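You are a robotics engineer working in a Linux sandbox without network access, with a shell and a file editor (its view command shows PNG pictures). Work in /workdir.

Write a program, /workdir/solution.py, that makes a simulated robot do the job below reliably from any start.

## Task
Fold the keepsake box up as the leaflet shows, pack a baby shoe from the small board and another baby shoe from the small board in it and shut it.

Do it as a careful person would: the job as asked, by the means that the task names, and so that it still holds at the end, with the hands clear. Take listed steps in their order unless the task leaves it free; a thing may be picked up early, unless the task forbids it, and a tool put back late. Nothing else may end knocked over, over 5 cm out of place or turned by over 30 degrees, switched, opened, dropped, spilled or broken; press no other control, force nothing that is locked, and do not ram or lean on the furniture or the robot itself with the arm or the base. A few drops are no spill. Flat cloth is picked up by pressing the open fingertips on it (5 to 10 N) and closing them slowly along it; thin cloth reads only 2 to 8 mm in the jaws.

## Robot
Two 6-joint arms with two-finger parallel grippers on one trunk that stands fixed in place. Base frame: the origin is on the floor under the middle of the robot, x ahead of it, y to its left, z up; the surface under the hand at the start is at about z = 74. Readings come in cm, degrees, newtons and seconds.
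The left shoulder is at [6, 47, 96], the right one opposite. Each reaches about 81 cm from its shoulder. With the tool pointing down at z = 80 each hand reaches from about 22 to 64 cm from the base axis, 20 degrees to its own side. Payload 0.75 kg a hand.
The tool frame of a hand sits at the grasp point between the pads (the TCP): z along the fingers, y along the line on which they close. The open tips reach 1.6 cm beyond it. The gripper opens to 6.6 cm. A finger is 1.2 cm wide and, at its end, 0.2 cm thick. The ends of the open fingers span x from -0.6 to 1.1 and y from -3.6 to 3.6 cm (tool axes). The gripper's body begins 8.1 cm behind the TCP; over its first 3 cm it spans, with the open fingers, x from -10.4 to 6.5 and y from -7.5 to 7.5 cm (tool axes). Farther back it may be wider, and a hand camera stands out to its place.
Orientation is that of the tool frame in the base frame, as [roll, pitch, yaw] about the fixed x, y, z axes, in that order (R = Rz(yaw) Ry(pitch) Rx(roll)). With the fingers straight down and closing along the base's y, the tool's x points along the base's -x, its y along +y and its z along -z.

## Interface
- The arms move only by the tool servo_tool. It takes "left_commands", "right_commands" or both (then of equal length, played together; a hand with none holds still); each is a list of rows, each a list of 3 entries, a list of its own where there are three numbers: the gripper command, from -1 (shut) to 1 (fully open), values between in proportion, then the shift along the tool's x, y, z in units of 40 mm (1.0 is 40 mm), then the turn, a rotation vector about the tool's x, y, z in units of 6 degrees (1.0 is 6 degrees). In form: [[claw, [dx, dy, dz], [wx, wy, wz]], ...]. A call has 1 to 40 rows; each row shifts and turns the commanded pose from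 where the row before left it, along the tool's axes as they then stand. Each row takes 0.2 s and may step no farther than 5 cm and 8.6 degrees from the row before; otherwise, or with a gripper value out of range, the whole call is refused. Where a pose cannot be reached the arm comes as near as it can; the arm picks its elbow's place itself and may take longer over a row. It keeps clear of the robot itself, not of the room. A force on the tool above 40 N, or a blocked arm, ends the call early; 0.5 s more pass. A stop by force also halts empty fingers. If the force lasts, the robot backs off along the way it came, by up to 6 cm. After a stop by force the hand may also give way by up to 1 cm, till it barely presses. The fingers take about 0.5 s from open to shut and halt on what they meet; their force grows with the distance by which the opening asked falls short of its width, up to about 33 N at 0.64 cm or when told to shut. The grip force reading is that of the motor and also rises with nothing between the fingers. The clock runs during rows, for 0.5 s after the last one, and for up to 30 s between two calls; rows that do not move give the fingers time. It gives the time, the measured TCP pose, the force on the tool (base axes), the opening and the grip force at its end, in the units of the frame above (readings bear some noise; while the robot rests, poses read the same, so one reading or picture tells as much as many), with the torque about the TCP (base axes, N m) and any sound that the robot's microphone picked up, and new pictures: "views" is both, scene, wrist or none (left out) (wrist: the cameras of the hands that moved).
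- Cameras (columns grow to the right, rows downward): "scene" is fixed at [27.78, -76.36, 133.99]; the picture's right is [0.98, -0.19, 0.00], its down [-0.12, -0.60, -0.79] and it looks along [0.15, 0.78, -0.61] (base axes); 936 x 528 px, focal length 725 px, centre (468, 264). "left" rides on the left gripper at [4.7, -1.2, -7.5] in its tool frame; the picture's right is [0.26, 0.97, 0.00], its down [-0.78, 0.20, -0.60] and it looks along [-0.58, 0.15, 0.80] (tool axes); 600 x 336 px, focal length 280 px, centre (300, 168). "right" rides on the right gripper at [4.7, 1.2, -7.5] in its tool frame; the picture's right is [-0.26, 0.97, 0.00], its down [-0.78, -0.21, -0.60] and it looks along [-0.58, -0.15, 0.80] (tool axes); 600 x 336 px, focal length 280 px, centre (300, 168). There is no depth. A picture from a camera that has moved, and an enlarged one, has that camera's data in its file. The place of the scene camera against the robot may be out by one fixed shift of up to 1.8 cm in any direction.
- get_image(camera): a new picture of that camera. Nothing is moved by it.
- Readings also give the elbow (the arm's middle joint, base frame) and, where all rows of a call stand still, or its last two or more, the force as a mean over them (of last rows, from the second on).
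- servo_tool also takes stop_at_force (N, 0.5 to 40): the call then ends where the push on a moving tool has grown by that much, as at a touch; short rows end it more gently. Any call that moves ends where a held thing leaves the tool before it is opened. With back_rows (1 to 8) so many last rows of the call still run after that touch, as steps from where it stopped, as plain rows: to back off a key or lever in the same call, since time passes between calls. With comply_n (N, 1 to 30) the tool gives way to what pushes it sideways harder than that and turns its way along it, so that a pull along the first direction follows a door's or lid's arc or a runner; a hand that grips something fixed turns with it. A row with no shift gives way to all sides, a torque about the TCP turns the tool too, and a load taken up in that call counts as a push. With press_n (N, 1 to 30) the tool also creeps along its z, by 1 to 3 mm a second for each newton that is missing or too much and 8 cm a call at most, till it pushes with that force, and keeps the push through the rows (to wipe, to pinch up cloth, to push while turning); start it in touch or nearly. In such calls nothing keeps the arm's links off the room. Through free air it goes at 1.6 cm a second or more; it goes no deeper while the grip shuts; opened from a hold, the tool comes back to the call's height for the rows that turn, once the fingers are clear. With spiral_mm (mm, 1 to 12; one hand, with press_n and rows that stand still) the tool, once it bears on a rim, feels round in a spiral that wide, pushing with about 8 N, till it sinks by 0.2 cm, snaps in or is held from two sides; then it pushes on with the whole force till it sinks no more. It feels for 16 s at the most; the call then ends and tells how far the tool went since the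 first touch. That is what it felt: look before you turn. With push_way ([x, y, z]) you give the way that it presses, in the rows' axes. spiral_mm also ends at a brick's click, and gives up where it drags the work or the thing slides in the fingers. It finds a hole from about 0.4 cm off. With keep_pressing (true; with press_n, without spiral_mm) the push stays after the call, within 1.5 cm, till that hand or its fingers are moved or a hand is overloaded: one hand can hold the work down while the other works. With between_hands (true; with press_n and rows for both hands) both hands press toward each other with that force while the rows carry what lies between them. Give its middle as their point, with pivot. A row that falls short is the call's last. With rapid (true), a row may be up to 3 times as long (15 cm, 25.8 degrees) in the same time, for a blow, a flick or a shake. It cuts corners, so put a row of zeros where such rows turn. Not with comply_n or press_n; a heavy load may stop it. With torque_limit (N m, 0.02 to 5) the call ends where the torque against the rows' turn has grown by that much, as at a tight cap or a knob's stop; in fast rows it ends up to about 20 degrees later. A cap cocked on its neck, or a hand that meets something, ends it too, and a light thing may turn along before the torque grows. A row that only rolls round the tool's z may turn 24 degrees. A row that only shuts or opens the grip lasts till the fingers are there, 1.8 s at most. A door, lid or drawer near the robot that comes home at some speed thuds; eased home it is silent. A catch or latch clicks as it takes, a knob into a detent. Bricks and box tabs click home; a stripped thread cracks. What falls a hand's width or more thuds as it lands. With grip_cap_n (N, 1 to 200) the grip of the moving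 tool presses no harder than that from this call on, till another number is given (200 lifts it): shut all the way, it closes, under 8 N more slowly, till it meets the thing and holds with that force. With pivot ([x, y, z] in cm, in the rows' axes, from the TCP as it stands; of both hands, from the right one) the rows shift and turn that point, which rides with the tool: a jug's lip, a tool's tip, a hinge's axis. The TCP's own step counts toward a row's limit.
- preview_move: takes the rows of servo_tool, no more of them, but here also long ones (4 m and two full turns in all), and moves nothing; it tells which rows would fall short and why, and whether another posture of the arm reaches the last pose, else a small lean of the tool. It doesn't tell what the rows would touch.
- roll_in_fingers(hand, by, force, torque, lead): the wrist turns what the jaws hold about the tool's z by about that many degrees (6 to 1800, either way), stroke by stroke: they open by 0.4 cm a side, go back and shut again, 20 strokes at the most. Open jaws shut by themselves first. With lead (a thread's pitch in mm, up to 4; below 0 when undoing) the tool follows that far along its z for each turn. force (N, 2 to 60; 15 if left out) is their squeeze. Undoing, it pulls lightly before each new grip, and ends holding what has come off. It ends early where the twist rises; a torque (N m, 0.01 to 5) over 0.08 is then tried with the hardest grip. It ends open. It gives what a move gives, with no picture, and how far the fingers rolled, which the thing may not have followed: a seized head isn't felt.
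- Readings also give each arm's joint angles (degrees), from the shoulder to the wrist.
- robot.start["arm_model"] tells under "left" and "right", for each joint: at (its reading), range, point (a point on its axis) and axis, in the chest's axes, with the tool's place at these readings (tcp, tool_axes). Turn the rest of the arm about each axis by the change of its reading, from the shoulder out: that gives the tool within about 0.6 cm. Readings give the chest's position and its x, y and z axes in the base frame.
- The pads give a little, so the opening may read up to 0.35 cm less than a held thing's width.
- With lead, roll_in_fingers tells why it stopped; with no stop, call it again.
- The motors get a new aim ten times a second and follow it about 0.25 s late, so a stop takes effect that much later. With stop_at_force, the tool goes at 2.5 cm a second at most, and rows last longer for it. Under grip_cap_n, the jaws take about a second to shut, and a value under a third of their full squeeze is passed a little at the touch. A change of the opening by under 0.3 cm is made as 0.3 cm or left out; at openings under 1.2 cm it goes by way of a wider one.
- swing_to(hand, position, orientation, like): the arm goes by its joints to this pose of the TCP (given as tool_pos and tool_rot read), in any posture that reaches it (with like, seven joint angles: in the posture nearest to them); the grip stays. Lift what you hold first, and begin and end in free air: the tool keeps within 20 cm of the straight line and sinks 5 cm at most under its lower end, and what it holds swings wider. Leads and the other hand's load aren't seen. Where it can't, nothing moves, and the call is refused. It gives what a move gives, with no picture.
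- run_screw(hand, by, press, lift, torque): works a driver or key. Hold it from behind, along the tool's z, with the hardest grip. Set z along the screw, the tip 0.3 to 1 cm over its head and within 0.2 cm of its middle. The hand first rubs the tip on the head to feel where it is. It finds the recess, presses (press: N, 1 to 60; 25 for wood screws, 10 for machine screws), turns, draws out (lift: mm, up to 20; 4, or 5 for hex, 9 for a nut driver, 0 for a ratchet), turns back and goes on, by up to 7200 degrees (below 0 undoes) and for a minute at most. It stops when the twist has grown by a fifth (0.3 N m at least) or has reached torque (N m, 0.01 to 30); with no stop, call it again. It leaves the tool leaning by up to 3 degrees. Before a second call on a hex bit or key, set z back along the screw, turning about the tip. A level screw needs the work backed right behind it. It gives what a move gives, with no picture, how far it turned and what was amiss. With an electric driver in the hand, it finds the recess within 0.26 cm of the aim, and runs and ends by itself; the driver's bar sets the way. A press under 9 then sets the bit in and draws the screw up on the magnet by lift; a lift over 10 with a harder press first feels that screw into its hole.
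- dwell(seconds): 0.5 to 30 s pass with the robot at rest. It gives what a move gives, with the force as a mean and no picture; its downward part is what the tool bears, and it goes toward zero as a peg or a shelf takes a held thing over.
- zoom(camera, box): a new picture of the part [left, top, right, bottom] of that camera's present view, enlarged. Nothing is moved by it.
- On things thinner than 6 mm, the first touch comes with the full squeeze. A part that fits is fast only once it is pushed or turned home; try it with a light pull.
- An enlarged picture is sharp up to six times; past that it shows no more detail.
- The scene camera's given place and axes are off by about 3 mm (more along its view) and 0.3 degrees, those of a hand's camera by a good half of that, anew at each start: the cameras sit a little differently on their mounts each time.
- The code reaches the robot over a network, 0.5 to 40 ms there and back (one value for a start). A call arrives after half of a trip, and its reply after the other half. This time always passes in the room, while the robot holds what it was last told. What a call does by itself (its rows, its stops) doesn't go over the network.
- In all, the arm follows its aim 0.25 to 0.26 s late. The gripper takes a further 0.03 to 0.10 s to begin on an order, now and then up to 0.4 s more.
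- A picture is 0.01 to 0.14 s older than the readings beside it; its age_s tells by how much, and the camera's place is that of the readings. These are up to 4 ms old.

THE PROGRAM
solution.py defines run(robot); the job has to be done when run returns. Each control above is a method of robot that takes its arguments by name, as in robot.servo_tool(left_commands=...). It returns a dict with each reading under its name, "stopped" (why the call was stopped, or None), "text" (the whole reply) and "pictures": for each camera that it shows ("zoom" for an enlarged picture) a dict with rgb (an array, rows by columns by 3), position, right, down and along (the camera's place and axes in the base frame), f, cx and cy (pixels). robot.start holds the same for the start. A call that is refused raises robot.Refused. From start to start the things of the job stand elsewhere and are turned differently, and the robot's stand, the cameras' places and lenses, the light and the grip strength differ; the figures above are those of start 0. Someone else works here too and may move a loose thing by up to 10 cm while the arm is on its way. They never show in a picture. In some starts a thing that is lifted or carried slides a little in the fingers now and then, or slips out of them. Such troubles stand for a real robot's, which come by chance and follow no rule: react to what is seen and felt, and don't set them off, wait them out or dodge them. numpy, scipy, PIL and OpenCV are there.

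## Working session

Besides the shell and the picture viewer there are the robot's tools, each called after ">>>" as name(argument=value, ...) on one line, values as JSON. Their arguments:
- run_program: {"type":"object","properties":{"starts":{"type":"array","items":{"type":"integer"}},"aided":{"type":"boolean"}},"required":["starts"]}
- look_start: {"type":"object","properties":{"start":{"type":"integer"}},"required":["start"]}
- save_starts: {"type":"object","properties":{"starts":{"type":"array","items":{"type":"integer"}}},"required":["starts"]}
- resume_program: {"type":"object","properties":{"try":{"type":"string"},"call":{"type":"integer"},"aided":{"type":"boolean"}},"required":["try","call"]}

Start 0 reads:
t: 0.0
left_tool_pos: [45.94, 38.07, 103.52]
left_tool_rot: [179.7, -1.1, 179.9]
left_ft_force: [0.3, -0.1, 0.1]
left_wrist_torque: [0.01, 0.0, 0.0]
left_grip_width: 6.61
left_grasp_force: 0.0
left_joint angles: [12.6, 10.6, 0.0, 81.2, 0.0, 89.5, 12.4]
left_elbow: [17.08, 44.51, 124.39]
right_tool_pos: [34.31, -7.81, 98.24]
right_tool_rot: [-178.9, -0.8, -179.7]
right_ft_force: [0.4, -0.1, 0.0]
right_wrist_torque: [0.01, 0.01, -0.01]
right_grip_width: 6.61
right_grasp_force: 0.0
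right_joint angles: [54.1, 26.9, 0.0, 66.7, 0.0, 87.8, 53.8]
right_elbow: [17.11, -31.71, 120.09]
chest position: [-0.0, -0.0, 95.98]
chest axes: [[1.0, 0.0, 0.0], [0.0, 1.0, 0.0], [0.0, 0.0, 1.0]]
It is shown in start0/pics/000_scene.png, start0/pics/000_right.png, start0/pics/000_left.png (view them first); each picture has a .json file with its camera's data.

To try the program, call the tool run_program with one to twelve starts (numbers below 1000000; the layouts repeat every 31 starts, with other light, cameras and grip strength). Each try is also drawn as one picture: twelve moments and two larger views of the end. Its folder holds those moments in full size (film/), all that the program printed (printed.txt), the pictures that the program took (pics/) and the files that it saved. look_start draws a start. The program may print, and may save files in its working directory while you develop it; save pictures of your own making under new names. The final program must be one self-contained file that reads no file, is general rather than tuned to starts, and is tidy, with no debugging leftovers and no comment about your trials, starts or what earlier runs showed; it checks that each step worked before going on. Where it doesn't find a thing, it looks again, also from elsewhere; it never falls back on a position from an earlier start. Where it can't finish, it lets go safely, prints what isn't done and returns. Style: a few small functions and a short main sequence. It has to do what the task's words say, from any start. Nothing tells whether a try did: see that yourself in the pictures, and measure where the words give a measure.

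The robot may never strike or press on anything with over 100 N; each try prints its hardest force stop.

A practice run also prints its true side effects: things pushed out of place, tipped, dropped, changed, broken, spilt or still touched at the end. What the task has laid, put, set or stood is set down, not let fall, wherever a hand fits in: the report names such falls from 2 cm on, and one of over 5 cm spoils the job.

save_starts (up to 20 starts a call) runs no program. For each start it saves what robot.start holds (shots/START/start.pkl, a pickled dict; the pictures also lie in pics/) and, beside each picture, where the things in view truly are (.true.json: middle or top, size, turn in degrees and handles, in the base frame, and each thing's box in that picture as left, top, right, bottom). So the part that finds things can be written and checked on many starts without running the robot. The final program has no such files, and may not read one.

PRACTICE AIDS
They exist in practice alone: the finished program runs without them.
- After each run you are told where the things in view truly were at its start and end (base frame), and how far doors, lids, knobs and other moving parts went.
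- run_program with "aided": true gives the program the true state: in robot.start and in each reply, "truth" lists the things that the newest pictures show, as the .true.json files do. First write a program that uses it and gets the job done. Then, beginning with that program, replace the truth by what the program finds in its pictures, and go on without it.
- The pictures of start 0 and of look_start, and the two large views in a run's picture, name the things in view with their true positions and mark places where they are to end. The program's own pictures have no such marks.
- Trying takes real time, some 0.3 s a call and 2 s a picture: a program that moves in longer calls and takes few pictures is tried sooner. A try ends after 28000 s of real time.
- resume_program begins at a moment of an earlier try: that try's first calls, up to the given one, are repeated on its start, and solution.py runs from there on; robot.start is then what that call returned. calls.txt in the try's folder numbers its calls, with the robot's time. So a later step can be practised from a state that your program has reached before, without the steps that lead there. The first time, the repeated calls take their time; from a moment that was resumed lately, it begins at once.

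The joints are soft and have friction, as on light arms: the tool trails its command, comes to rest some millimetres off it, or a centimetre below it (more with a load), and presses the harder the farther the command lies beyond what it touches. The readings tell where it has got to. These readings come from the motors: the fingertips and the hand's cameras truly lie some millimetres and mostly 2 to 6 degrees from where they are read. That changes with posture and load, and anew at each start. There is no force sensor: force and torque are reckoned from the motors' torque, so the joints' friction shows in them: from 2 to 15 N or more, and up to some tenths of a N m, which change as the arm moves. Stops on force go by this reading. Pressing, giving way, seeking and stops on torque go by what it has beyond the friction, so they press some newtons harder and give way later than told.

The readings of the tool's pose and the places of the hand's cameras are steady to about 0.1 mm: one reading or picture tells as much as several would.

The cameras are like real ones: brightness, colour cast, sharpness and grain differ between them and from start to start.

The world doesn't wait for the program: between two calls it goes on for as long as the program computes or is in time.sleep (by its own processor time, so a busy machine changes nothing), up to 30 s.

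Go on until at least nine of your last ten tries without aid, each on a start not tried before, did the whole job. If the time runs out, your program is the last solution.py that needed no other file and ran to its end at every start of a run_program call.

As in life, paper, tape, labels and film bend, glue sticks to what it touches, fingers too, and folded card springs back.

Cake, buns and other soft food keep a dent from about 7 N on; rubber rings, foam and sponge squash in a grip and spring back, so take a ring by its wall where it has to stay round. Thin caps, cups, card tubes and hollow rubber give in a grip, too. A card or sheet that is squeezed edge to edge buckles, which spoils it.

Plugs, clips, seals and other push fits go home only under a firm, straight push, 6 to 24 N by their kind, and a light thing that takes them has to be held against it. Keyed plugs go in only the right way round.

```bash
cd /workdir; ls -laR . | head -50; cat start0/pics/*.json; nproc; free -g; python3 -V
```

```text
.:
total 16
drwxr-xr-x  4 agent agent 4096 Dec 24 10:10 .
drwxr-xr-x 22 root  root  4096 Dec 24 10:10 ..
drwxr-xr-x  2 agent agent 4096 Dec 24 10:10 pics
drwxr-xr-x  3 agent agent 4096 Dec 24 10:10 start0

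./pics:
total 8
drwxr-xr-x 2 agent agent 4096 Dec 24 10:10 .
drwxr-xr-x 4 agent agent 4096 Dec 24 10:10 ..

./start0:
total 12
drwxr-xr-x 3 agent agent 4096 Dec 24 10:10 .
drwxr-xr-x 4 agent agent 4096 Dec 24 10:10 ..
drwxr-xr-x 2 agent agent 4096 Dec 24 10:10 pics

./start0/pics:
total 1236
drwxr-xr-x 2 agent agent   4096 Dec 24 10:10 .
drwxr-xr-x 3 agent agent   4096 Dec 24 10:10 ..
-rw-r--r-- 1 agent agent    195 Jan  1  1970 000_left.json
-rw-r--r-- 1 agent agent 252041 Jan  1  1970 000_left.png
-rw-r--r-- 1 agent agent    198 Jan  1  1970 000_right.json
-rw-r--r-- 1 agent agent 302189 Jan  1  1970 000_right.png
-rw-r--r-- 1 agent agent    196 Jan  1  1970 000_scene.json
-rw-r--r-- 1 agent agent 687295 Jan  1  1970 000_scene.png
{"position": [41.41, 36.88, 111.16], "right": [-0.2545, 0.967, 0.0102], "down": [0.7875, 0.2011, 0.5826], "along": [0.5614, 0.1564, -0.8127], "f": 279.8, "cx": 300.0, "cy": 168.0, "age_s": 0.026}{"position": [29.75, -6.33, 105.74], "right": [0.2488, 0.9683, -0.0209], "down": [0.7845, -0.1889, 0.5908], "along": [0.5681, -0.1633, -0.8066], "f": 279.8, "cx": 300.0, "cy": 168.0, "age_s": 0.027}{"position": [27.78, -76.36, 133.99], "right": [0.9815, -0.1913, 0.0], "down": [-0.1163, -0.5967, -0.794], "along": [0.1519, 0.7793, -0.6079], "f": 725.3, "cx": 468.0, "cy": 264.0, "age_s": 0.043}2
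               total        used        free      shared  buff/cache   available
Mem:               3           0           3           0           0           3
Swap:              0           0           0
Python 3.13.15
```

View /workdir/start0/pics/000_scene.png

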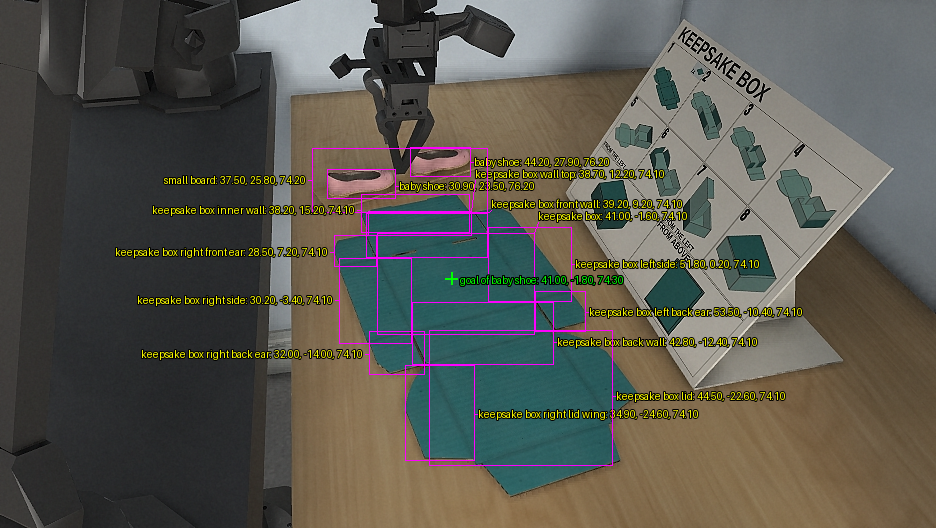

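View /workdir/start0/pics/000_right.png

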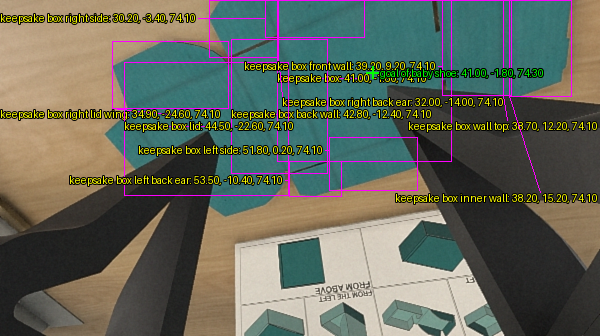

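View /workdir/start0/pics/000_left.png

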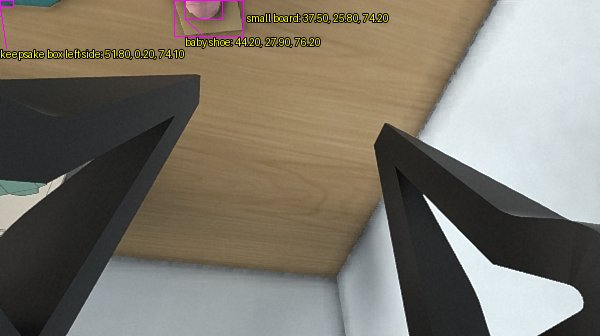

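>>> save_starts(starts=[0,1,2,3,4,5,6,7,8,9,10,11,12,13,14,15,16,17,18,19])

```text
shots/0: start.pkl, pics/000_scene.true.json, pics/000_right.true.json, pics/000_left.true.json
shots/1: start.pkl, pics/000_scene.true.json, pics/000_right.true.json, pics/000_left.true.json
shots/2: start.pkl, pics/000_scene.true.json, pics/000_right.true.json, pics/000_left.true.json
shots/3: start.pkl, pics/000_scene.true.json, pics/000_right.true.json, pics/000_left.true.json
shots/4: start.pkl, pics/000_scene.true.json, pics/000_right.true.json, pics/000_left.true.json
shots/5: start.pkl, pics/000_scene.true.json, pics/000_right.true.json, pics/000_left.true.json
shots/6: start.pkl, pics/000_scene.true.json, pics/000_right.true.json, pics/000_left.true.json
shots/7: start.pkl, pics/000_scene.true.json, pics/000_right.true.json, pics/000_left.true.json
shots/8: start.pkl, pics/000_scene.true.json, pics/000_right.true.json, pics/000_left.true.json
shots/9: start.pkl, pics/000_scene.true.json, pics/000_right.true.json, pics/000_left.true.json
shots/10: start.pkl, pics/000_scene.true.json, pics/000_right.true.json, pics/000_left.true.json
shots/11: start.pkl, pics/000_scene.true.json, pics/000_right.true.json, pics/000_left.true.json
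shots/12: start.pkl, pics/000_scene.true.json, pics/000_right.true.json, pics/000_left.true.json
shots/13: start.pkl, pics/000_scene.true.json, pics/000_right.true.json, pics/000_left.true.json
shots/14: start.pkl, pics/000_scene.true.json, pics/000_right.true.json, pics/000_left.true.json
shots/15: start.pkl, pics/000_scene.true.json, pics/000_right.true.json, pics/000_left.true.json
shots/16: start.pkl, pics/000_scene.true.json, pics/000_right.true.json, pics/000_left.true.json
shots/17: start.pkl, pics/000_scene.true.json, pics/000_right.true.json, pics/000_left.true.json
shots/18: start.pkl, pics/000_scene.true.json, pics/000_right.true.json, pics/000_left.true.json
shots/19: start.pkl, pics/000_scene.true.json, pics/000_right.true.json, pics/000_left.true.json
```

```bash
cd /workdir; ls -R shots | head -30; ls pics | head
```

```text
shots:
0
1
10
11
12
13
14
15
16
17
18
19
2
3
4
5
6
7
8
9

shots/0:
pics
start.pkl

shots/0/pics:
000_left.json
000_left.png
000_left.true.json
```

```bash
cd /workdir; cat shots/0/pics/000_scene.true.json; python3 -c "
import pickle
d=pickle.load(open('shots/0/start.pkl','rb'))
for k,v in d.items():
    if k!='pictures': print(k, v)
print({k:list(v.keys()) for k,v in d['pictures'].items()})
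"
```

```text
{"time_s": 0.0, "things": [{"name": "keepsake box", "centre": [41.0, -1.6, 74.1], "size": [16.3, 16.3, 0.3], "yaw": -171.0, "tilt": 0, "foot_top_z": [74.0, 74.3], "box": [377, 233, 534, 334]}, {"name": "baby shoe", "centre": [44.2, 27.9, 76.2], "size": [4.4, 10.7, 3.6], "yaw": -68.0, "tilt": 0, "foot_top_z": [74.4, 78.0], "box": [410, 147, 470, 176]}, {"name": "keepsake box inside", "top": [41.0, -1.8, 74.3], "size": [13.6, 12.6], "yaw": -171.0}, {"name": "baby shoe", "centre": [30.9, 23.5, 76.2], "size": [4.4, 10.7, 3.6], "yaw": -73.0, "tilt": 0, "foot_top_z": [74.4, 78.0], "box": [327, 169, 395, 198]}, {"name": "keepsake box right side", "centre": [30.2, -3.4, 74.1], "moves": "turns", "axis": [-0.16, 0.99, 0.0], "pivot": [32.9, -2.9, 74.1], "now": -0.0, "shut_open": [90.0, 0.0], "box": [339, 258, 411, 343]}, {"name": "keepsake box right back ear", "centre": [32.0, -14.0, 74.1], "handles": [[32.8, -16.2, 74.1]], "moves": "turns", "axis": [-0.99, -0.16, 0.0], "pivot": [31.4, -11.1, 74.1], "now": 0.0, "shut_open": [90.0, 0.0], "box": [369, 331, 424, 374]}, {"name": "keepsake box back wall", "centre": [42.8, -12.4, 74.1], "moves": "turns", "axis": [-0.99, -0.16, 0.0], "pivot": [42.3, -9.6, 74.1], "now": -0.0, "shut_open": [90.0, 0.0], "box": [412, 302, 553, 364]}, {"name": "keepsake box right front ear", "centre": [28.5, 7.2, 74.1], "handles": [[28.5, 9.5, 74.1]], "moves": "turns", "axis": [0.99, 0.16, 0.0], "pivot": [28.9, 4.3, 74.1], "now": -0.0, "shut_open": [90.0, 0.0], "box": [334, 235, 376, 266]}, {"name": "keepsake box right lid wing", "centre": [34.9, -24.6, 74.1], "handles": [[33.3, -26.2, 74.1]], "moves": "turns", "axis": [-0.16, 0.99, 0.0], "pivot": [36.9, -23.9, 74.1], "now": 0.0, "shut_open": [90.0, 0.0], "box": [405, 365, 474, 460]}, {"name": "keepsake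 box lid", "centre": [44.5, -22.6, 74.1], "moves": "turns", "axis": [-0.99, -0.16, 0.0], "pivot": [43.2, -15.1, 74.1], "now": 0.0, "shut_open": [90.0, 0.0], "box": [429, 330, 612, 465]}, {"name": "keepsake box front wall", "centre": [39.2, 9.2, 74.1], "moves": "turns", "axis": [0.99, 0.16, 0.0], "pivot": [39.6, 6.5, 74.1], "now": -0.0, "shut_open": [90.0, 0.0], "box": [366, 213, 487, 257]}, {"name": "keepsake box left side", "centre": [51.8, 0.2, 74.1], "moves": "turns", "axis": [0.16, -0.99, 0.0], "pivot": [49.0, -0.2, 74.1], "now": -0.0, "shut_open": [90.0, 0.0], "box": [488, 227, 571, 301]}, {"name": "keepsake box left back ear", "centre": [53.5, -10.4, 74.1], "handles": [[52.8, -12.8, 74.1]], "moves": "turns", "axis": [-0.99, -0.16, 0.0], "pivot": [53.1, -7.5, 74.1], "now": 0.0, "shut_open": [90.0, 0.0], "box": [535, 291, 585, 331]}, {"name": "keepsake box wall top", "centre": [38.7, 12.2, 74.1], "moves": "turns", "axis": [0.99, 0.16, 0.0], "pivot": [38.7, 11.9, 74.1], "now": -0.0, "shut_open": [90.0, 0.0], "box": [368, 211, 471, 235]}, {"name": "small board", "centre": [37.5, 25.8, 74.2], "size": [7.0, 28.0, 0.4], "yaw": -71.0, "tilt": 0, "foot_top_z": [74.0, 74.4], "box": [312, 148, 487, 212]}, {"name": "keepsake box inner wall", "centre": [38.2, 15.2, 74.1], "handles": [[37.9, 17.1, 74.1]], "moves": "turns", "axis": [0.99, 0.16, 0.0], "pivot": [38.6, 12.6, 74.1], "now": -0.0, "shut_open": [90.0, 0.0], "box": [361, 194, 469, 232]}]}stopped None
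text t: 0.0
left_tool_pos: [45.94, 38.07, 103.52]
left_tool_rot: [179.7, -1.1, 179.9]
left_ft_force: [0.3, -0.1, 0.1]
left_wrist_torque: [0.01, 0.0, 0.0]
left_grip_width: 6.61
left_grasp_force: 0.0
left_joint angles: [12.6, 10.6, 0.0, 81.2, 0.0, 89.5, 12.4]
left_elbow: [17.08, 44.51, 124.39]
right_tool_pos: [34.31, -7.81, 98.24]
right_tool_rot: [-178.9, -0.8, -179.7]
right_ft_force: [0.4, -0.1, 0.0]
right_wrist_torque: [0.01, 0.01, -0.01]
right_grip_width: 6.61
right_grasp_force: 0.0
right_joint angles: [54.1, 26.9, 0.0, 66.7, 0.0, 87.8, 53.8]
right_elbow: [17.11, -31.71, 120.09]
chest position: [-0.0, -0.0, 95.98]
chest axes: [[1.0, 0.0, 0.0], [0.0, 1.0, 0.0], [0.0, 0.0, 1.0]]
t 0.0
left_tool_pos [45.94, 38.07, 103.52]
left_tool_rot [179.7, -1.1, 179.9]
left_ft_force [0.3, -0.1, 0.1]
left_wrist_torque [0.01, 0.0, 0.0]
left_grip_width 6.61
left_grasp_force 0.0
left_joint angles [12.6, 10.6, 0.0, 81.2, 0.0, 89.5, 12.4]
left_elbow [17.08, 44.51, 124.39]
right_tool_pos [34.31, -7.81, 98.24]
right_tool_rot [-178.9, -0.8, -179.7]
right_ft_force [0.4, -0.1, 0.0]
right_wrist_torque [0.01, 0.01, -0.01]
right_grip_width 6.61
right_grasp_force 0.0
right_joint angles [54.1, 26.9, 0.0, 66.7, 0.0, 87.8, 53.8]
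right_elbow [17.11, -31.71, 120.09]
chest position [-0.0, -0.0, 95.98]
chest axes [[1.0, 0.0, 0.0], [0.0, 1.0, 0.0], [0.0, 0.0, 1.0]]
arm_model {'left': {'at': [12.6, 10.56, 0.0, 81.18, -0.01, 89.48, 12.4], 'range': [[-175.0, 175.0], [-104.0, 70.0], [0.0, 0.0], [2.0, 178.0], [-175.0, 175.0], [-105.0, 126.0], [-175.0, 175.0]], 'point': [[6.0, 47.0, -4.81], [6.0, 47.0, 0.0], [6.0, 47.0, 0.0], [17.08, 44.52, 28.4], [36.59, 40.16, 27.79], [46.34, 37.98, 27.49], [46.13, 38.04, 17.01]], 'axis': [[0.0, 0.0, -1.0], [0.2181, 0.9759, 0.0], [0.0, 0.0, 0.0], [0.2181, 0.9759, 0.0], [-0.9755, 0.218, 0.0305], [0.2181, 0.9759, 0.0002], [0.0208, -0.0049, 0.9998]], 'slides': [False, False, False, False, False, False, False], 'tcp': [45.94, 38.08, 7.52], 'tool_axes': [[-0.9998, 0.0026, 0.02], [0.0027, 1.0, 0.0048], [-0.02, 0.0049, -0.9998]]}, 'right': {'at': [54.15, 26.87, 0.0, 66.71, 0.01, 87.76, 53.76], 'range': [[-175.0, 175.0], [-104.0, 70.0], [0.0, 0.0], [2.0, 178.0], [-175.0, 175.0], [-105.0, 126.0], [-175.0, 175.0]], 'point': [[6.0, -47.0, -4.8], [6.0, -47.0, 0.0], [6.0, -47.0, 0.0], [17.05, -31.71, 24.07], [28.74, -15.53, 22.82], [34.59, -7.44, 22.2], [34.44, -7.63, 11.73]], 'axis': [[0.0, 0.0, 1.0], [-0.8105, 0.5857, 0.0], [0.0, 0.0, 0.0], [-0.8105, 0.5857, 0.0], [0.5846, 0.8089, -0.0624], [-0.8105, 0.5857, 0.0002], [-0.0138, -0.0188, -0.9997]], 'slides': [False, False, False, False, False, False, False], 'tcp': [34.32, -7.81, 2.23], 'tool_axes': [[-0.9999, -0.0059, 0.0131], [-0.0061, 0.9998, -0.0187], [-0.013, -0.0188, -0.9997]]}}
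{'scene': ['position', 'right', 'down', 'along', 'f', 'cx', 'cy', 'age_s', 'rgb'], 'right': ['position', 'right', 'down', 'along', 'f', 'cx', 'cy', 'age_s', 'rgb'], 'left': ['position', 'right', 'down', 'along', 'f', 'cx', 'cy', 'age_s', 'rgb']}
```

```bash
cd /workdir; mkdir -p tmp; python3 -c "
from PIL import Image
for g in range(0,20,4):
    W=Image.new('RGB',(936*2,528*2))
    for i in range(4):
        W.paste(Image.open(f'shots/{g+i}/pics/000_scene.png'),((i%2)*936,(i//2)*528))
    W.save(f'tmp/m{g}.png')
"
```

```text
(no output)
```

View /workdir/tmp/m0.png

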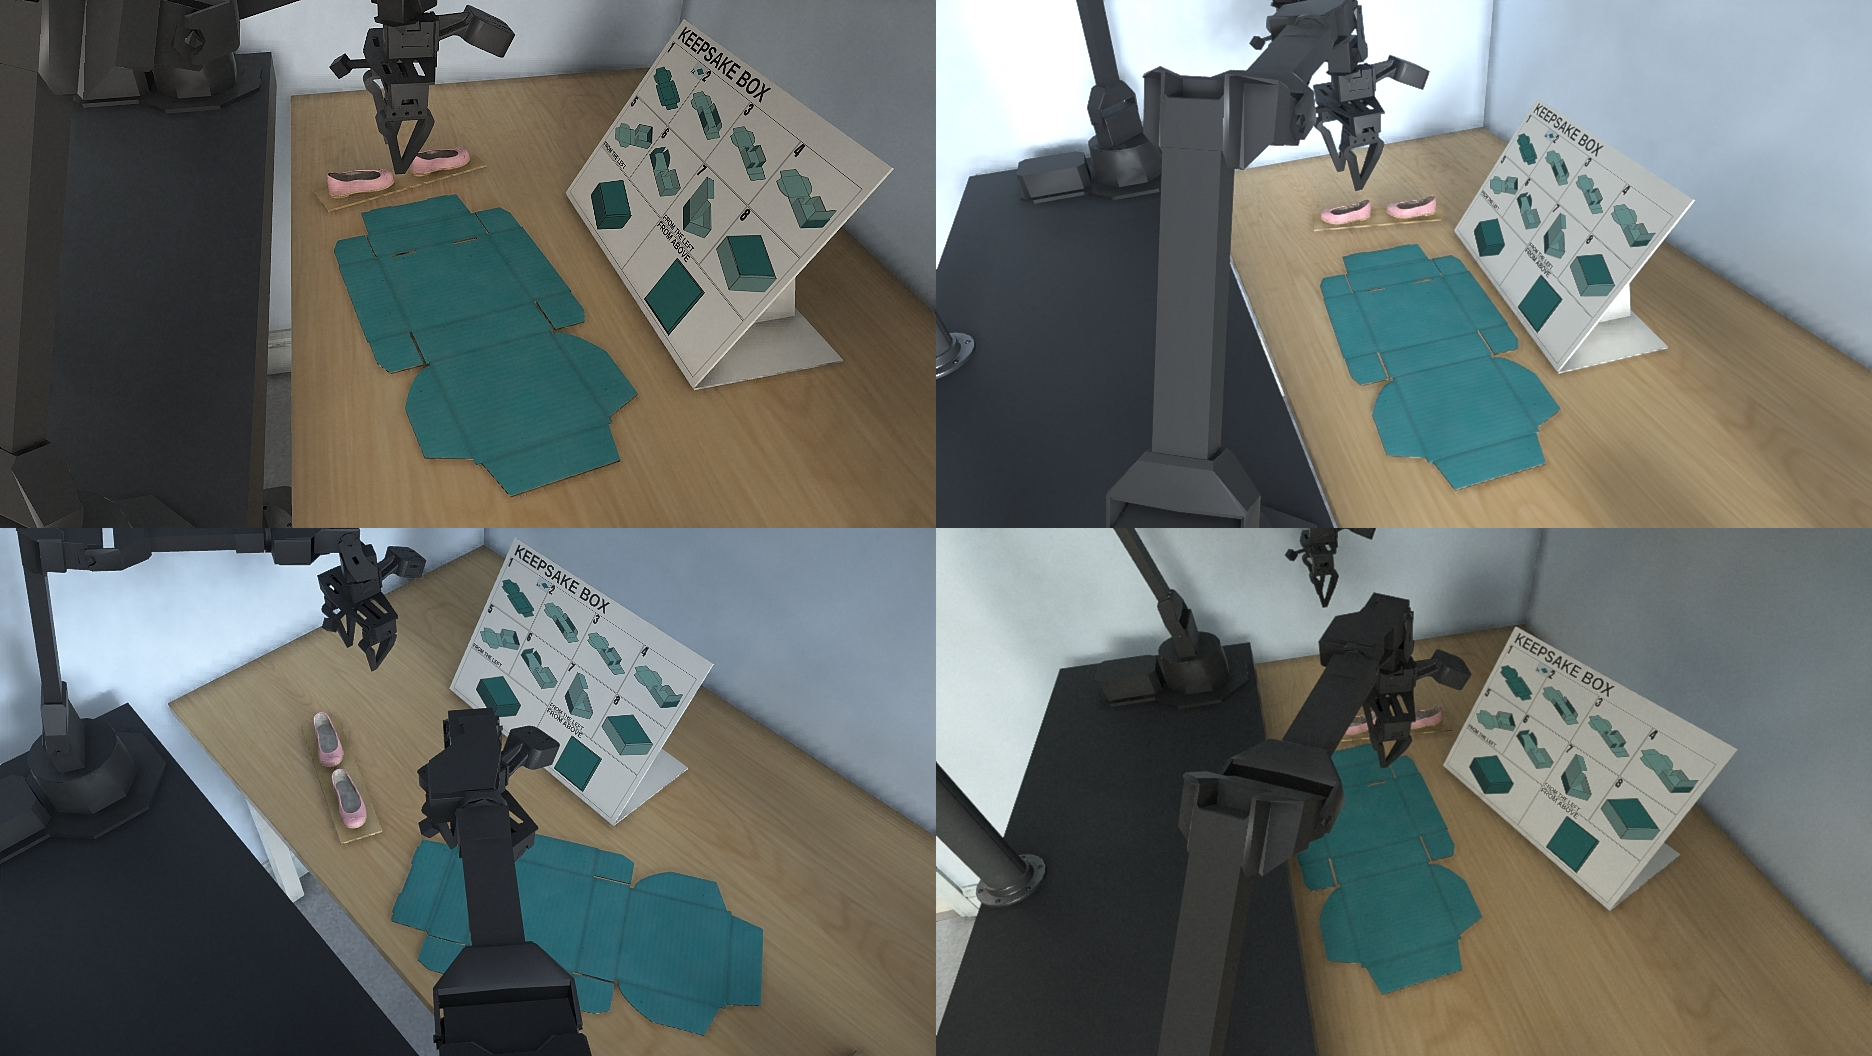

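View /workdir/tmp/m4.png

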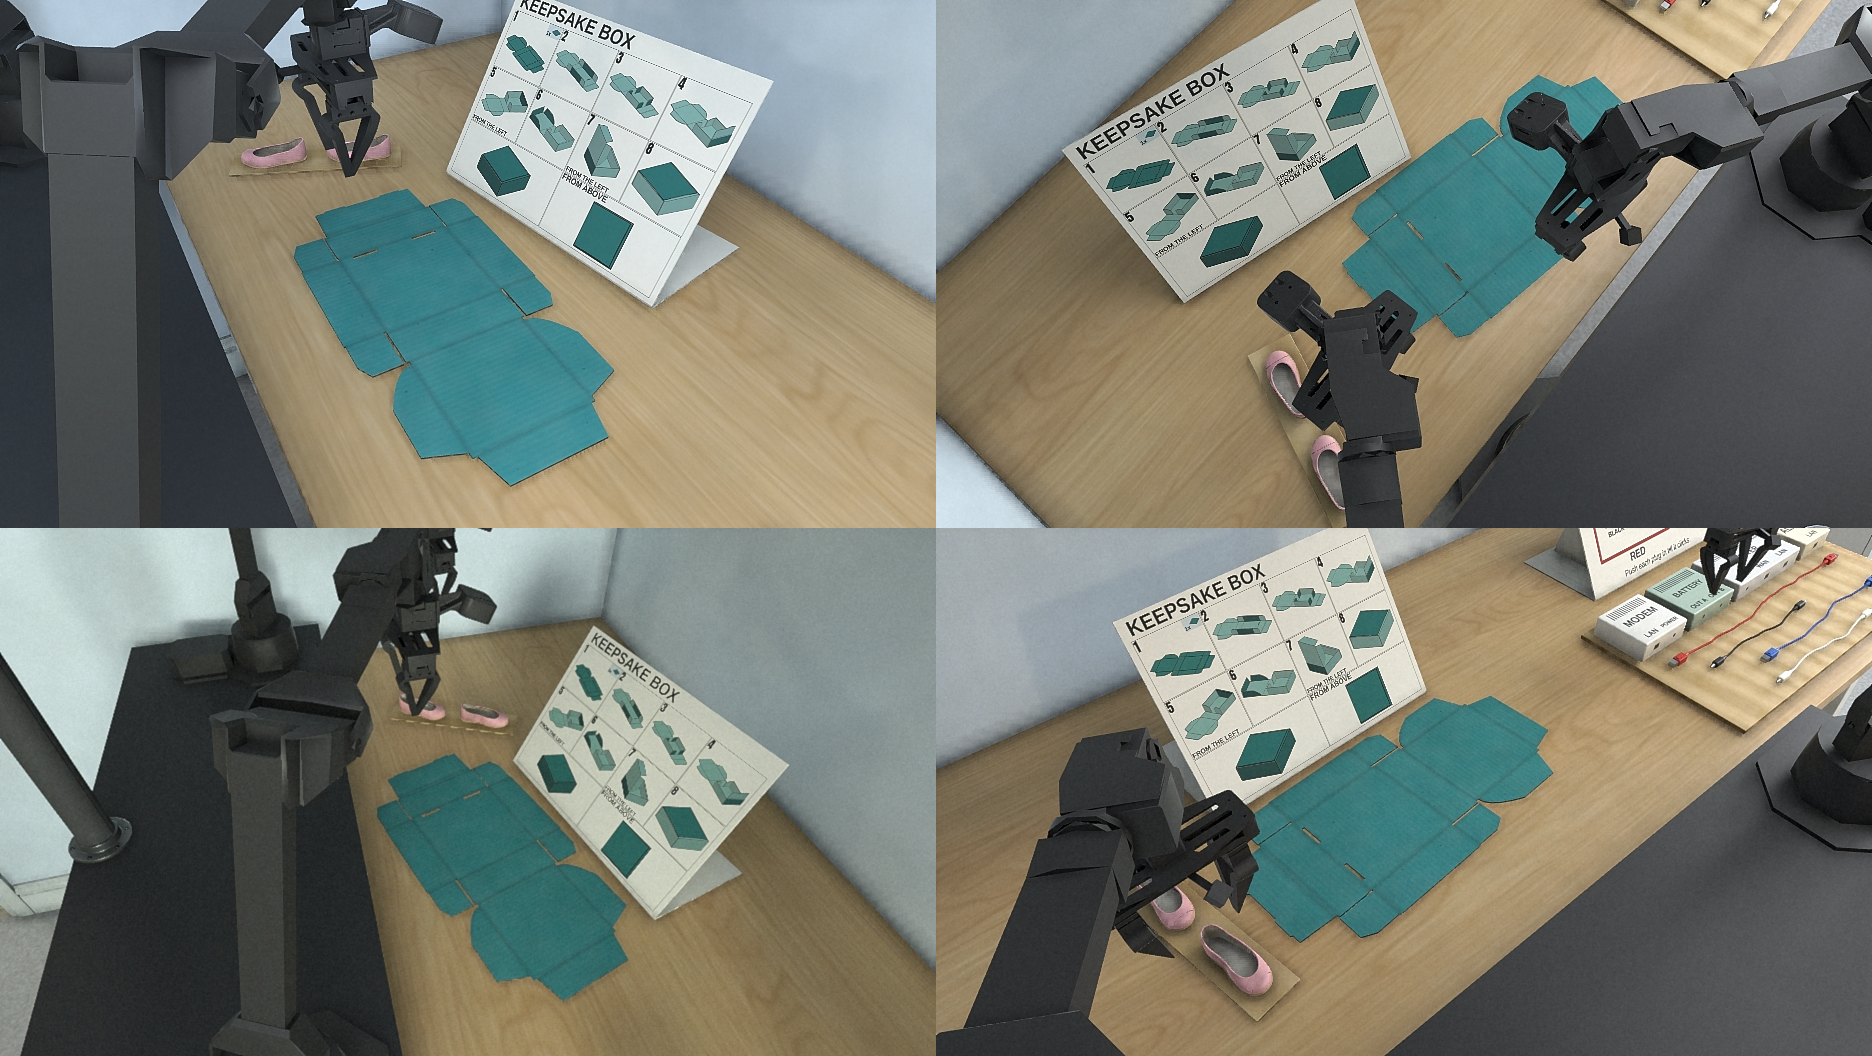

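>>> save_starts(starts=[20,21,22,23,24,25,26,27,28,29,30])

```text
shots/20: start.pkl, pics/000_scene.true.json, pics/000_right.true.json, pics/000_left.true.json
shots/21: start.pkl, pics/000_scene.true.json, pics/000_right.true.json, pics/000_left.true.json
shots/22: start.pkl, pics/000_scene.true.json, pics/000_right.true.json, pics/000_left.true.json
shots/23: start.pkl, pics/000_scene.true.json, pics/000_right.true.json, pics/000_left.true.json
shots/24: start.pkl, pics/000_scene.true.json, pics/000_right.true.json, pics/000_left.true.json
shots/25: start.pkl, pics/000_scene.true.json, pics/000_right.true.json, pics/000_left.true.json
shots/26: start.pkl, pics/000_scene.true.json, pics/000_right.true.json, pics/000_left.true.json
shots/27: start.pkl, pics/000_scene.true.json, pics/000_right.true.json, pics/000_left.true.json
shots/28: start.pkl, pics/000_scene.true.json, pics/000_right.true.json, pics/000_left.true.json
shots/29: start.pkl, pics/000_scene.true.json, pics/000_right.true.json, pics/000_left.true.json
shots/30: start.pkl, pics/000_scene.true.json, pics/000_right.true.json, pics/000_left.true.json
```

```bash
cd /workdir; cat > tmp/tab.py <<'E'
import json,pickle,glob
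import numpy as np
for s in range(31):
    th={}
    for c in ['scene','left','right']:
        try: T=json.load(open(f'shots/{s}/pics/000_{c}.true.json'))['things']
        except: continue
        for t in T:
            th[(t['name'],tuple(t.get('centre',t.get('top'))))]=t
    d=pickle.load(open(f'shots/{s}/start.pkl','rb'))
    out=f'{s:2d} '
    for k,t in sorted(th.items()):
        if t['name'] in('keepsake box','small board','baby shoe'):
            out+=f"{t['name'][-5:]} {t['centre']} {t['size']} {t['yaw']} | "
    print(out)
    print('    cam',d['pictures']['scene']['position'],d['pictures']['scene']['f'],d['left_tool_pos'],d['right_tool_pos'],d['chest position'], sorted(set(k[0] for k in th if not k[0].startswith('keepsake') and k[0] not in('small board','baby shoe'))))
E
python3 tmp/tab.py
```

```text
 0  shoe [30.9, 23.5, 76.2] [4.4, 10.7, 3.6] -73.0 |  shoe [44.2, 27.9, 76.2] [4.4, 10.7, 3.6] -68.0 | e box [41.0, -1.6, 74.1] [16.3, 16.3, 0.3] -171.0 | board [37.5, 25.8, 74.2] [7.0, 28.0, 0.4] -71.0 | 
    cam [ 27.78 -76.36 133.99] 725.3 [45.94, 38.07, 103.52] [34.31, -7.81, 98.24] [-0.0, -0.0, 95.98] []
 1  shoe [44.6, 27.0, 76.2] [4.4, 10.7, 3.6] 78.0 |  shoe [58.1, 23.3, 76.2] [4.4, 10.7, 3.6] 73.0 | e box [43.9, -6.7, 74.1] [16.3, 16.3, 0.3] 173.0 | board [51.3, 25.1, 74.2] [7.0, 28.0, 0.4] 75.0 | 
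    cam [ 11.1  -73.55 134.67] 576.8 [35.18, 22.55, 104.89] [34.55, -6.92, 101.75] [-0.02, -0.0, 95.99] []
 2  shoe [36.5, 24.1, 76.2] [4.4, 10.7, 3.6] 163.0 |  shoe [41.2, 37.3, 76.2] [4.4, 10.7, 3.6] 158.0 | e box [45.6, -9.7, 74.1] [16.3, 16.3, 0.3] -147.0 | board [38.9, 30.7, 74.2] [7.0, 28.0, 0.4] 160.0 | 
    cam [  3.97 -44.33 169.4 ] 725.3 [47.07, 30.91, 97.72] [34.15, -8.55, 99.36] [0.0, -0.01, 96.0] []
 3  shoe [36.9, 32.0, 76.2] [4.4, 10.7, 3.6] 85.0 |  shoe [50.8, 30.1, 76.2] [4.4, 10.7, 3.6] 80.0 | e box [32.7, 6.4, 74.1] [16.3, 16.3, 0.3] -179.0 | board [43.8, 31.0, 74.2] [7.0, 28.0, 0.4] 82.0 | 
    cam [ 21.77 -55.85 144.85] 508.6 [34.43, 44.28, 100.35] [35.08, -1.42, 97.26] [0.01, -0.01, 96.02] []
 4  shoe [36.8, 36.2, 76.2] [4.4, 10.7, 3.6] 69.0 |  shoe [49.6, 30.5, 76.2] [4.4, 10.7, 3.6] 64.0 | e box [44.6, -1.7, 74.1] [16.3, 16.3, 0.3] 179.0 | board [43.2, 33.3, 74.2] [7.0, 28.0, 0.4] 66.0 | 
    cam [ 15.19 -68.59 135.21] 702.2 [36.02, 34.12, 105.64] [34.65, -5.75, 98.6] [0.01, -0.03, 96.0] []
 5  shoe [33.6, 31.2, 76.2] [4.4, 10.7, 3.6] -113.0 |  shoe [46.7, 26.2, 76.2] [4.4, 10.7, 3.6] -108.0 | e box [42.5, -10.8, 74.1] [16.3, 16.3, 0.3] 170.0 | board [40.2, 28.7, 74.2] [7.0, 28.0, 0.4] -111.0 | 
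    cam [ 23.61  27.66 179.71] 725.3 [36.18, 20.9, 99.26] [27.92, -7.28, 105.33] [-0.0, -0.01, 95.99] []
 6  shoe [36.3, 30.7, 76.2] [4.4, 10.7, 3.6] -120.0 |  shoe [48.7, 24.1, 76.2] [4.4, 10.7, 3.6] -115.0 | e box [37.5, -5.5, 74.1] [16.3, 16.3, 0.3] -164.0 | board [42.5, 27.4, 74.2] [7.0, 28.0, 0.4] -118.0 | 
    cam [ 19.02 -68.14 149.04] 557.7 [39.9, 29.75, 103.13] [28.39, -4.96, 105.2] [0.0, 0.0, 96.02] []
 7  shoe [40.7, 25.6, 76.2] [4.4, 10.7, 3.6] 103.0 |  shoe [54.5, 28.0, 76.2] [4.4, 10.7, 3.6] 98.0 | e box [47.9, -0.9, 74.1] [16.3, 16.3, 0.3] -175.0 | board [47.6, 26.8, 74.2] [7.0, 28.0, 0.4] 100.0 | 
    cam [ -4.03  38.73 152.81] 716.2 [33.45, 30.02, 98.1] [37.86, -63.79, 93.81] [-0.0, -0.0, 96.0] ['black power plug', 'network board', 'red network plug']
 8  shoe [31.4, 26.4, 76.2] [4.4, 10.7, 3.6] -106.0 |  shoe [45.0, 23.0, 76.2] [4.4, 10.7, 3.6] -101.0 | e box [44.6, -3.7, 74.1] [16.3, 16.3, 0.3] 173.0 | board [38.2, 24.7, 74.2] [7.0, 28.0, 0.4] -104.0 | 
    cam [-14.27  37.15 147.05] 701.1 [40.84, 23.8, 98.81] [34.0, -9.06, 101.63] [-0.01, -0.01, 96.0] []
 9  shoe [46.3, 26.6, 76.2] [4.4, 10.7, 3.6] -82.0 |  shoe [60.1, 29.0, 76.2] [4.4, 10.7, 3.6] -77.0 | e box [48.5, -1.2, 74.1] [16.3, 16.3, 0.3] -177.0 | board [53.2, 27.8, 74.2] [7.0, 28.0, 0.4] -80.0 | 
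    cam [ -78.39 -109.55  221.38] 725.3 [37.37, 25.34, 100.07] [28.68, -2.12, 103.23] [-0.01, 0.01, 96.0] []
10  shoe [37.2, 35.4, 76.2] [4.4, 10.7, 3.6] -108.0 |  shoe [50.7, 31.5, 76.2] [4.4, 10.7, 3.6] -103.0 | e box [37.2, -3.9, 74.1] [16.3, 16.3, 0.3] 159.0 | board [43.9, 33.5, 74.2] [7.0, 28.0, 0.4] -106.0 | 
    cam [-28.93 -34.54 143.02] 725.3 [33.26, 25.45, 106.55] [28.68, -2.4, 103.44] [-0.0, 0.02, 95.99] []
11  shoe [38.5, 24.7, 76.2] [4.4, 10.7, 3.6] -93.0 |  shoe [52.5, 24.5, 76.2] [4.4, 10.7, 3.6] -88.0 | e box [48.2, -8.9, 74.1] [16.3, 16.3, 0.3] 170.0 | board [45.5, 24.7, 74.2] [7.0, 28.0, 0.4] -91.0 | 
    cam [  4.23 -77.57 134.14] 639.7 [34.94, 22.95, 106.13] [28.04, -7.32, 106.85] [-0.01, -0.0, 96.0] []
12  shoe [32.8, 32.8, 76.2] [4.4, 10.7, 3.6] -111.0 |  shoe [46.0, 28.2, 76.2] [4.4, 10.7, 3.6] -106.0 | e box [42.2, -7.6, 74.1] [16.3, 16.3, 0.3] -166.0 | board [39.4, 30.5, 74.2] [7.0, 28.0, 0.4] -109.0 | 
    cam [  4.48 -72.38 193.47] 725.3 [40.72, 26.84, 100.34] [27.61, -8.27, 104.4] [-0.01, -0.01, 96.0] []
13  shoe [32.0, 22.4, 76.2] [4.4, 10.7, 3.6] -82.0 |  shoe [45.8, 24.8, 76.2] [4.4, 10.7, 3.6] -77.0 | e box [42.4, -11.6, 74.1] [16.3, 16.3, 0.3] 144.0 | board [38.9, 23.7, 74.2] [7.0, 28.0, 0.4] -80.0 | 
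    cam [-31.18 -84.81 160.72] 725.3 [34.64, 23.51, 105.03] [28.37, -4.91, 104.26] [0.01, 0.01, 96.01] []
14  shoe [33.4, 22.1, 76.2] [4.4, 10.7, 3.6] -88.0 |  shoe [47.4, 23.2, 76.2] [4.4, 10.7, 3.6] -83.0 | e box [38.4, -8.5, 74.1] [16.3, 16.3, 0.3] 166.0 | board [40.4, 22.7, 74.2] [7.0, 28.0, 0.4] -86.0 | 
    cam [ 17.65 -54.53 160.76] 501.1 [34.3, 23.85, 101.41] [34.14, -8.69, 98.0] [-0.01, -0.01, 96.0] []
15  shoe [32.0, 23.7, 76.2] [4.4, 10.7, 3.6] -84.0 |  shoe [45.9, 25.6, 76.2] [4.4, 10.7, 3.6] -79.0 | e box [42.7, -6.3, 74.1] [16.3, 16.3, 0.3] -166.0 | board [38.9, 24.7, 74.2] [7.0, 28.0, 0.4] -82.0 | 
    cam [-17.13  37.57 152.92] 725.3 [43.63, 35.4, 100.59] [34.09, -8.73, 101.83] [0.01, 0.01, 96.0] []
16  shoe [31.7, 24.9, 76.2] [4.4, 10.7, 3.6] 97.0 |  shoe [45.7, 25.9, 76.2] [4.4, 10.7, 3.6] 92.0 | e box [36.5, -4.9, 74.1] [16.3, 16.3, 0.3] -172.0 | board [38.7, 25.4, 74.2] [7.0, 28.0, 0.4] 94.0 | 
    cam [ 16.42  46.35 161.95] 641.6 [44.59, 34.97, 102.42] [28.24, -5.36, 94.37] [-0.0, 0.0, 95.99] []
17  shoe [36.3, 24.5, 76.2] [4.4, 10.7, 3.6] -82.0 |  shoe [50.1, 26.9, 76.2] [4.4, 10.7, 3.6] -77.0 | e box [42.4, -3.6, 74.1] [16.3, 16.3, 0.3] -158.0 | board [43.2, 25.8, 74.2] [7.0, 28.0, 0.4] -80.0 | 
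    cam [-16.26  48.36 137.87] 725.3 [35.72, 21.81, 105.96] [34.55, -6.62, 99.29] [0.01, -0.0, 96.0] []
18  shoe [38.7, 29.8, 76.2] [4.4, 10.7, 3.6] 74.0 |  shoe [52.0, 25.2, 76.2] [4.4, 10.7, 3.6] 69.0 | e box [40.1, -0.9, 74.1] [16.3, 16.3, 0.3] -176.0 | board [45.3, 27.5, 74.2] [7.0, 28.0, 0.4] 71.0 | 
    cam [ -0.17  39.7  153.72] 725.3 [32.86, 31.87, 100.83] [34.42, -7.17, 102.24] [0.01, -0.02, 96.0] []
19  shoe [39.7, 31.0, 76.2] [4.4, 10.7, 3.6] -85.0 |  shoe [53.6, 32.6, 76.2] [4.4, 10.7, 3.6] -80.0 | e box [48.5, -1.7, 74.1] [16.3, 16.3, 0.3] -174.0 | board [46.6, 31.8, 74.2] [7.0, 28.0, 0.4] -83.0 | 
    cam [ 21.44 -72.69 136.56] 594.3 [32.91, 25.87, 106.73] [28.61, -2.71, 103.33] [-0.01, -0.0, 96.01] []
20  shoe [31.8, 32.0, 76.2] [4.4, 10.7, 3.6] -104.0 |  shoe [45.5, 29.2, 76.2] [4.4, 10.7, 3.6] -99.0 | e box [41.3, -2.0, 74.1] [16.3, 16.3, 0.3] 161.0 | board [38.7, 30.7, 74.2] [7.0, 28.0, 0.4] -102.0 | 
    cam [ -7.67  39.51 153.68] 667.5 [39.32, 30.38, 105.82] [34.84, -4.5, 97.73] [0.01, 0.02, 96.0] []
21  shoe [40.0, 25.4, 76.2] [4.4, 10.7, 3.6] -80.0 |  shoe [53.7, 28.5, 76.2] [4.4, 10.7, 3.6] -75.0 | e box [46.2, -3.4, 74.1] [16.3, 16.3, 0.3] -158.0 | board [46.9, 27.0, 74.2] [7.0, 28.0, 0.4] -78.0 | 
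    cam [  9.34 -72.14 136.69] 725.3 [36.84, 25.09, 101.46] [34.46, -7.06, 100.52] [-0.01, -0.01, 96.01] []
22  shoe [43.8, 26.3, 76.2] [4.4, 10.7, 3.6] 77.0 |  shoe [57.3, 22.4, 76.2] [4.4, 10.7, 3.6] 72.0 | e box [44.9, 0.4, 74.1] [16.3, 16.3, 0.3] 171.0 | board [50.5, 24.3, 74.2] [7.0, 28.0, 0.4] 74.0 | 
    cam [  7.42 -83.05 165.75] 725.3 [34.96, 22.9, 99.54] [28.65, -2.73, 103.56] [-0.01, 0.01, 95.99] []
23  shoe [35.7, 25.1, 76.2] [4.4, 10.7, 3.6] 121.0 |  shoe [48.1, 31.6, 76.2] [4.4, 10.7, 3.6] 116.0 | e box [41.4, -10.1, 74.1] [16.3, 16.3, 0.3] -162.0 | board [41.9, 28.3, 74.2] [7.0, 28.0, 0.4] 118.0 | 
    cam [  9.45 -60.65 159.42] 667.8 [36.19, 29.69, 100.1] [34.91, -4.4, 103.21] [-0.0, -0.0, 96.01] []
24  shoe [38.1, 32.6, 76.2] [4.4, 10.7, 3.6] 80.0 |  shoe [51.7, 29.5, 76.2] [4.4, 10.7, 3.6] 75.0 | e box [32.7, 0.9, 74.1] [16.3, 16.3, 0.3] 171.0 | board [44.9, 31.0, 74.2] [7.0, 28.0, 0.4] 77.0 | 
    cam [-15.69  53.14 186.79] 725.3 [37.24, 38.08, 102.61] [35.02, -2.98, 97.41] [0.01, 0.01, 95.99] []
25  shoe [35.8, 27.2, 76.2] [4.4, 10.7, 3.6] -110.0 |  shoe [49.1, 22.9, 76.2] [4.4, 10.7, 3.6] -105.0 | e box [39.9, -0.4, 74.1] [16.3, 16.3, 0.3] -167.0 | board [42.4, 25.1, 74.2] [7.0, 28.0, 0.4] -108.0 | 
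    cam [ -58.04 -153.96  204.08] 725.3 [43.04, 26.79, 96.89] [34.06, -8.72, 97.32] [-0.01, 0.0, 95.98] []
26  shoe [34.9, 27.8, 76.2] [4.4, 10.7, 3.6] -85.0 |  shoe [48.8, 29.4, 76.2] [4.4, 10.7, 3.6] -80.0 | e box [39.1, 2.7, 74.1] [16.3, 16.3, 0.3] 156.0 | board [41.8, 28.7, 74.2] [7.0, 28.0, 0.4] -83.0 | 
    cam [  9.05 -65.03 130.33] 582.1 [36.96, 31.98, 101.89] [28.29, -5.14, 94.42] [-0.01, 0.0, 96.02] []
27  shoe [36.6, 26.8, 76.2] [4.4, 10.7, 3.6] 95.0 |  shoe [50.6, 27.2, 76.2] [4.4, 10.7, 3.6] 90.0 | e box [48.9, -2.9, 74.1] [16.3, 16.3, 0.3] 177.0 | board [43.6, 26.9, 74.2] [7.0, 28.0, 0.4] 92.0 | 
    cam [-10.96 -83.78 169.36] 725.3 [35.62, 21.9, 106.15] [27.94, -7.22, 106.7] [0.01, -0.01, 96.0] []
28  shoe [37.3, 24.7, 76.2] [4.4, 10.7, 3.6] 105.0 |  shoe [51.0, 27.8, 76.2] [4.4, 10.7, 3.6] 100.0 | e box [36.3, -10.8, 74.1] [16.3, 16.3, 0.3] -168.0 | board [44.2, 26.2, 74.2] [7.0, 28.0, 0.4] 102.0 | 
    cam [-13.62  36.57 150.06] 725.3 [40.24, 32.35, 101.64] [28.12, -6.47, 105.41] [0.01, 0.02, 95.99] []
29  shoe [41.2, 30.7, 76.2] [4.4, 10.7, 3.6] -82.0 |  shoe [55.0, 33.3, 76.2] [4.4, 10.7, 3.6] -77.0 | e box [44.2, -2.0, 74.1] [16.3, 16.3, 0.3] 158.0 | board [48.1, 32.0, 74.2] [7.0, 28.0, 0.4] -80.0 | 
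    cam [ 11.13 -70.77 164.38] 461.7 [38.44, 26.69, 102.43] [37.64, -64.3, 93.71] [0.01, -0.02, 95.98] ['black power plug', 'network board', 'red network plug', 'wiring chart']
30  shoe [32.8, 28.3, 76.2] [4.4, 10.7, 3.6] -93.0 |  shoe [46.8, 28.1, 76.2] [4.4, 10.7, 3.6] -88.0 | e box [34.2, -1.2, 74.1] [16.3, 16.3, 0.3] 143.0 | board [39.8, 28.3, 74.2] [7.0, 28.0, 0.4] -91.0 | 
    cam [  7.23 -92.48 162.77] 725.3 [35.39, 33.38, 98.96] [28.72, -1.65, 103.87] [-0.0, -0.01, 95.99] []
```

```bash
cd /workdir; cat > solution.py <<'E'
from PIL import Image
def run(robot):
    boxes={'a':[560,10,900,200],'b':[560,120,900,390],'c':[640,50,790,190],'d':[700,100,850,240],'e':[600,110,740,250],'f':[580,170,790,340],
     'g':[320,180,600,340],'h':[380,300,660,500],'i':[300,130,500,230]}
    for k,b in boxes.items():
        r=robot.zoom(camera='scene',box=b)
        p=r['pictures']['zoom']
        print(k,p['rgb'].shape,{q:p[q] for q in p if q!='rgb'})
        Image.fromarray(p['rgb']).save(f'z_{k}.png')
    print(r['text'])
E
```

```text
(no output)
```

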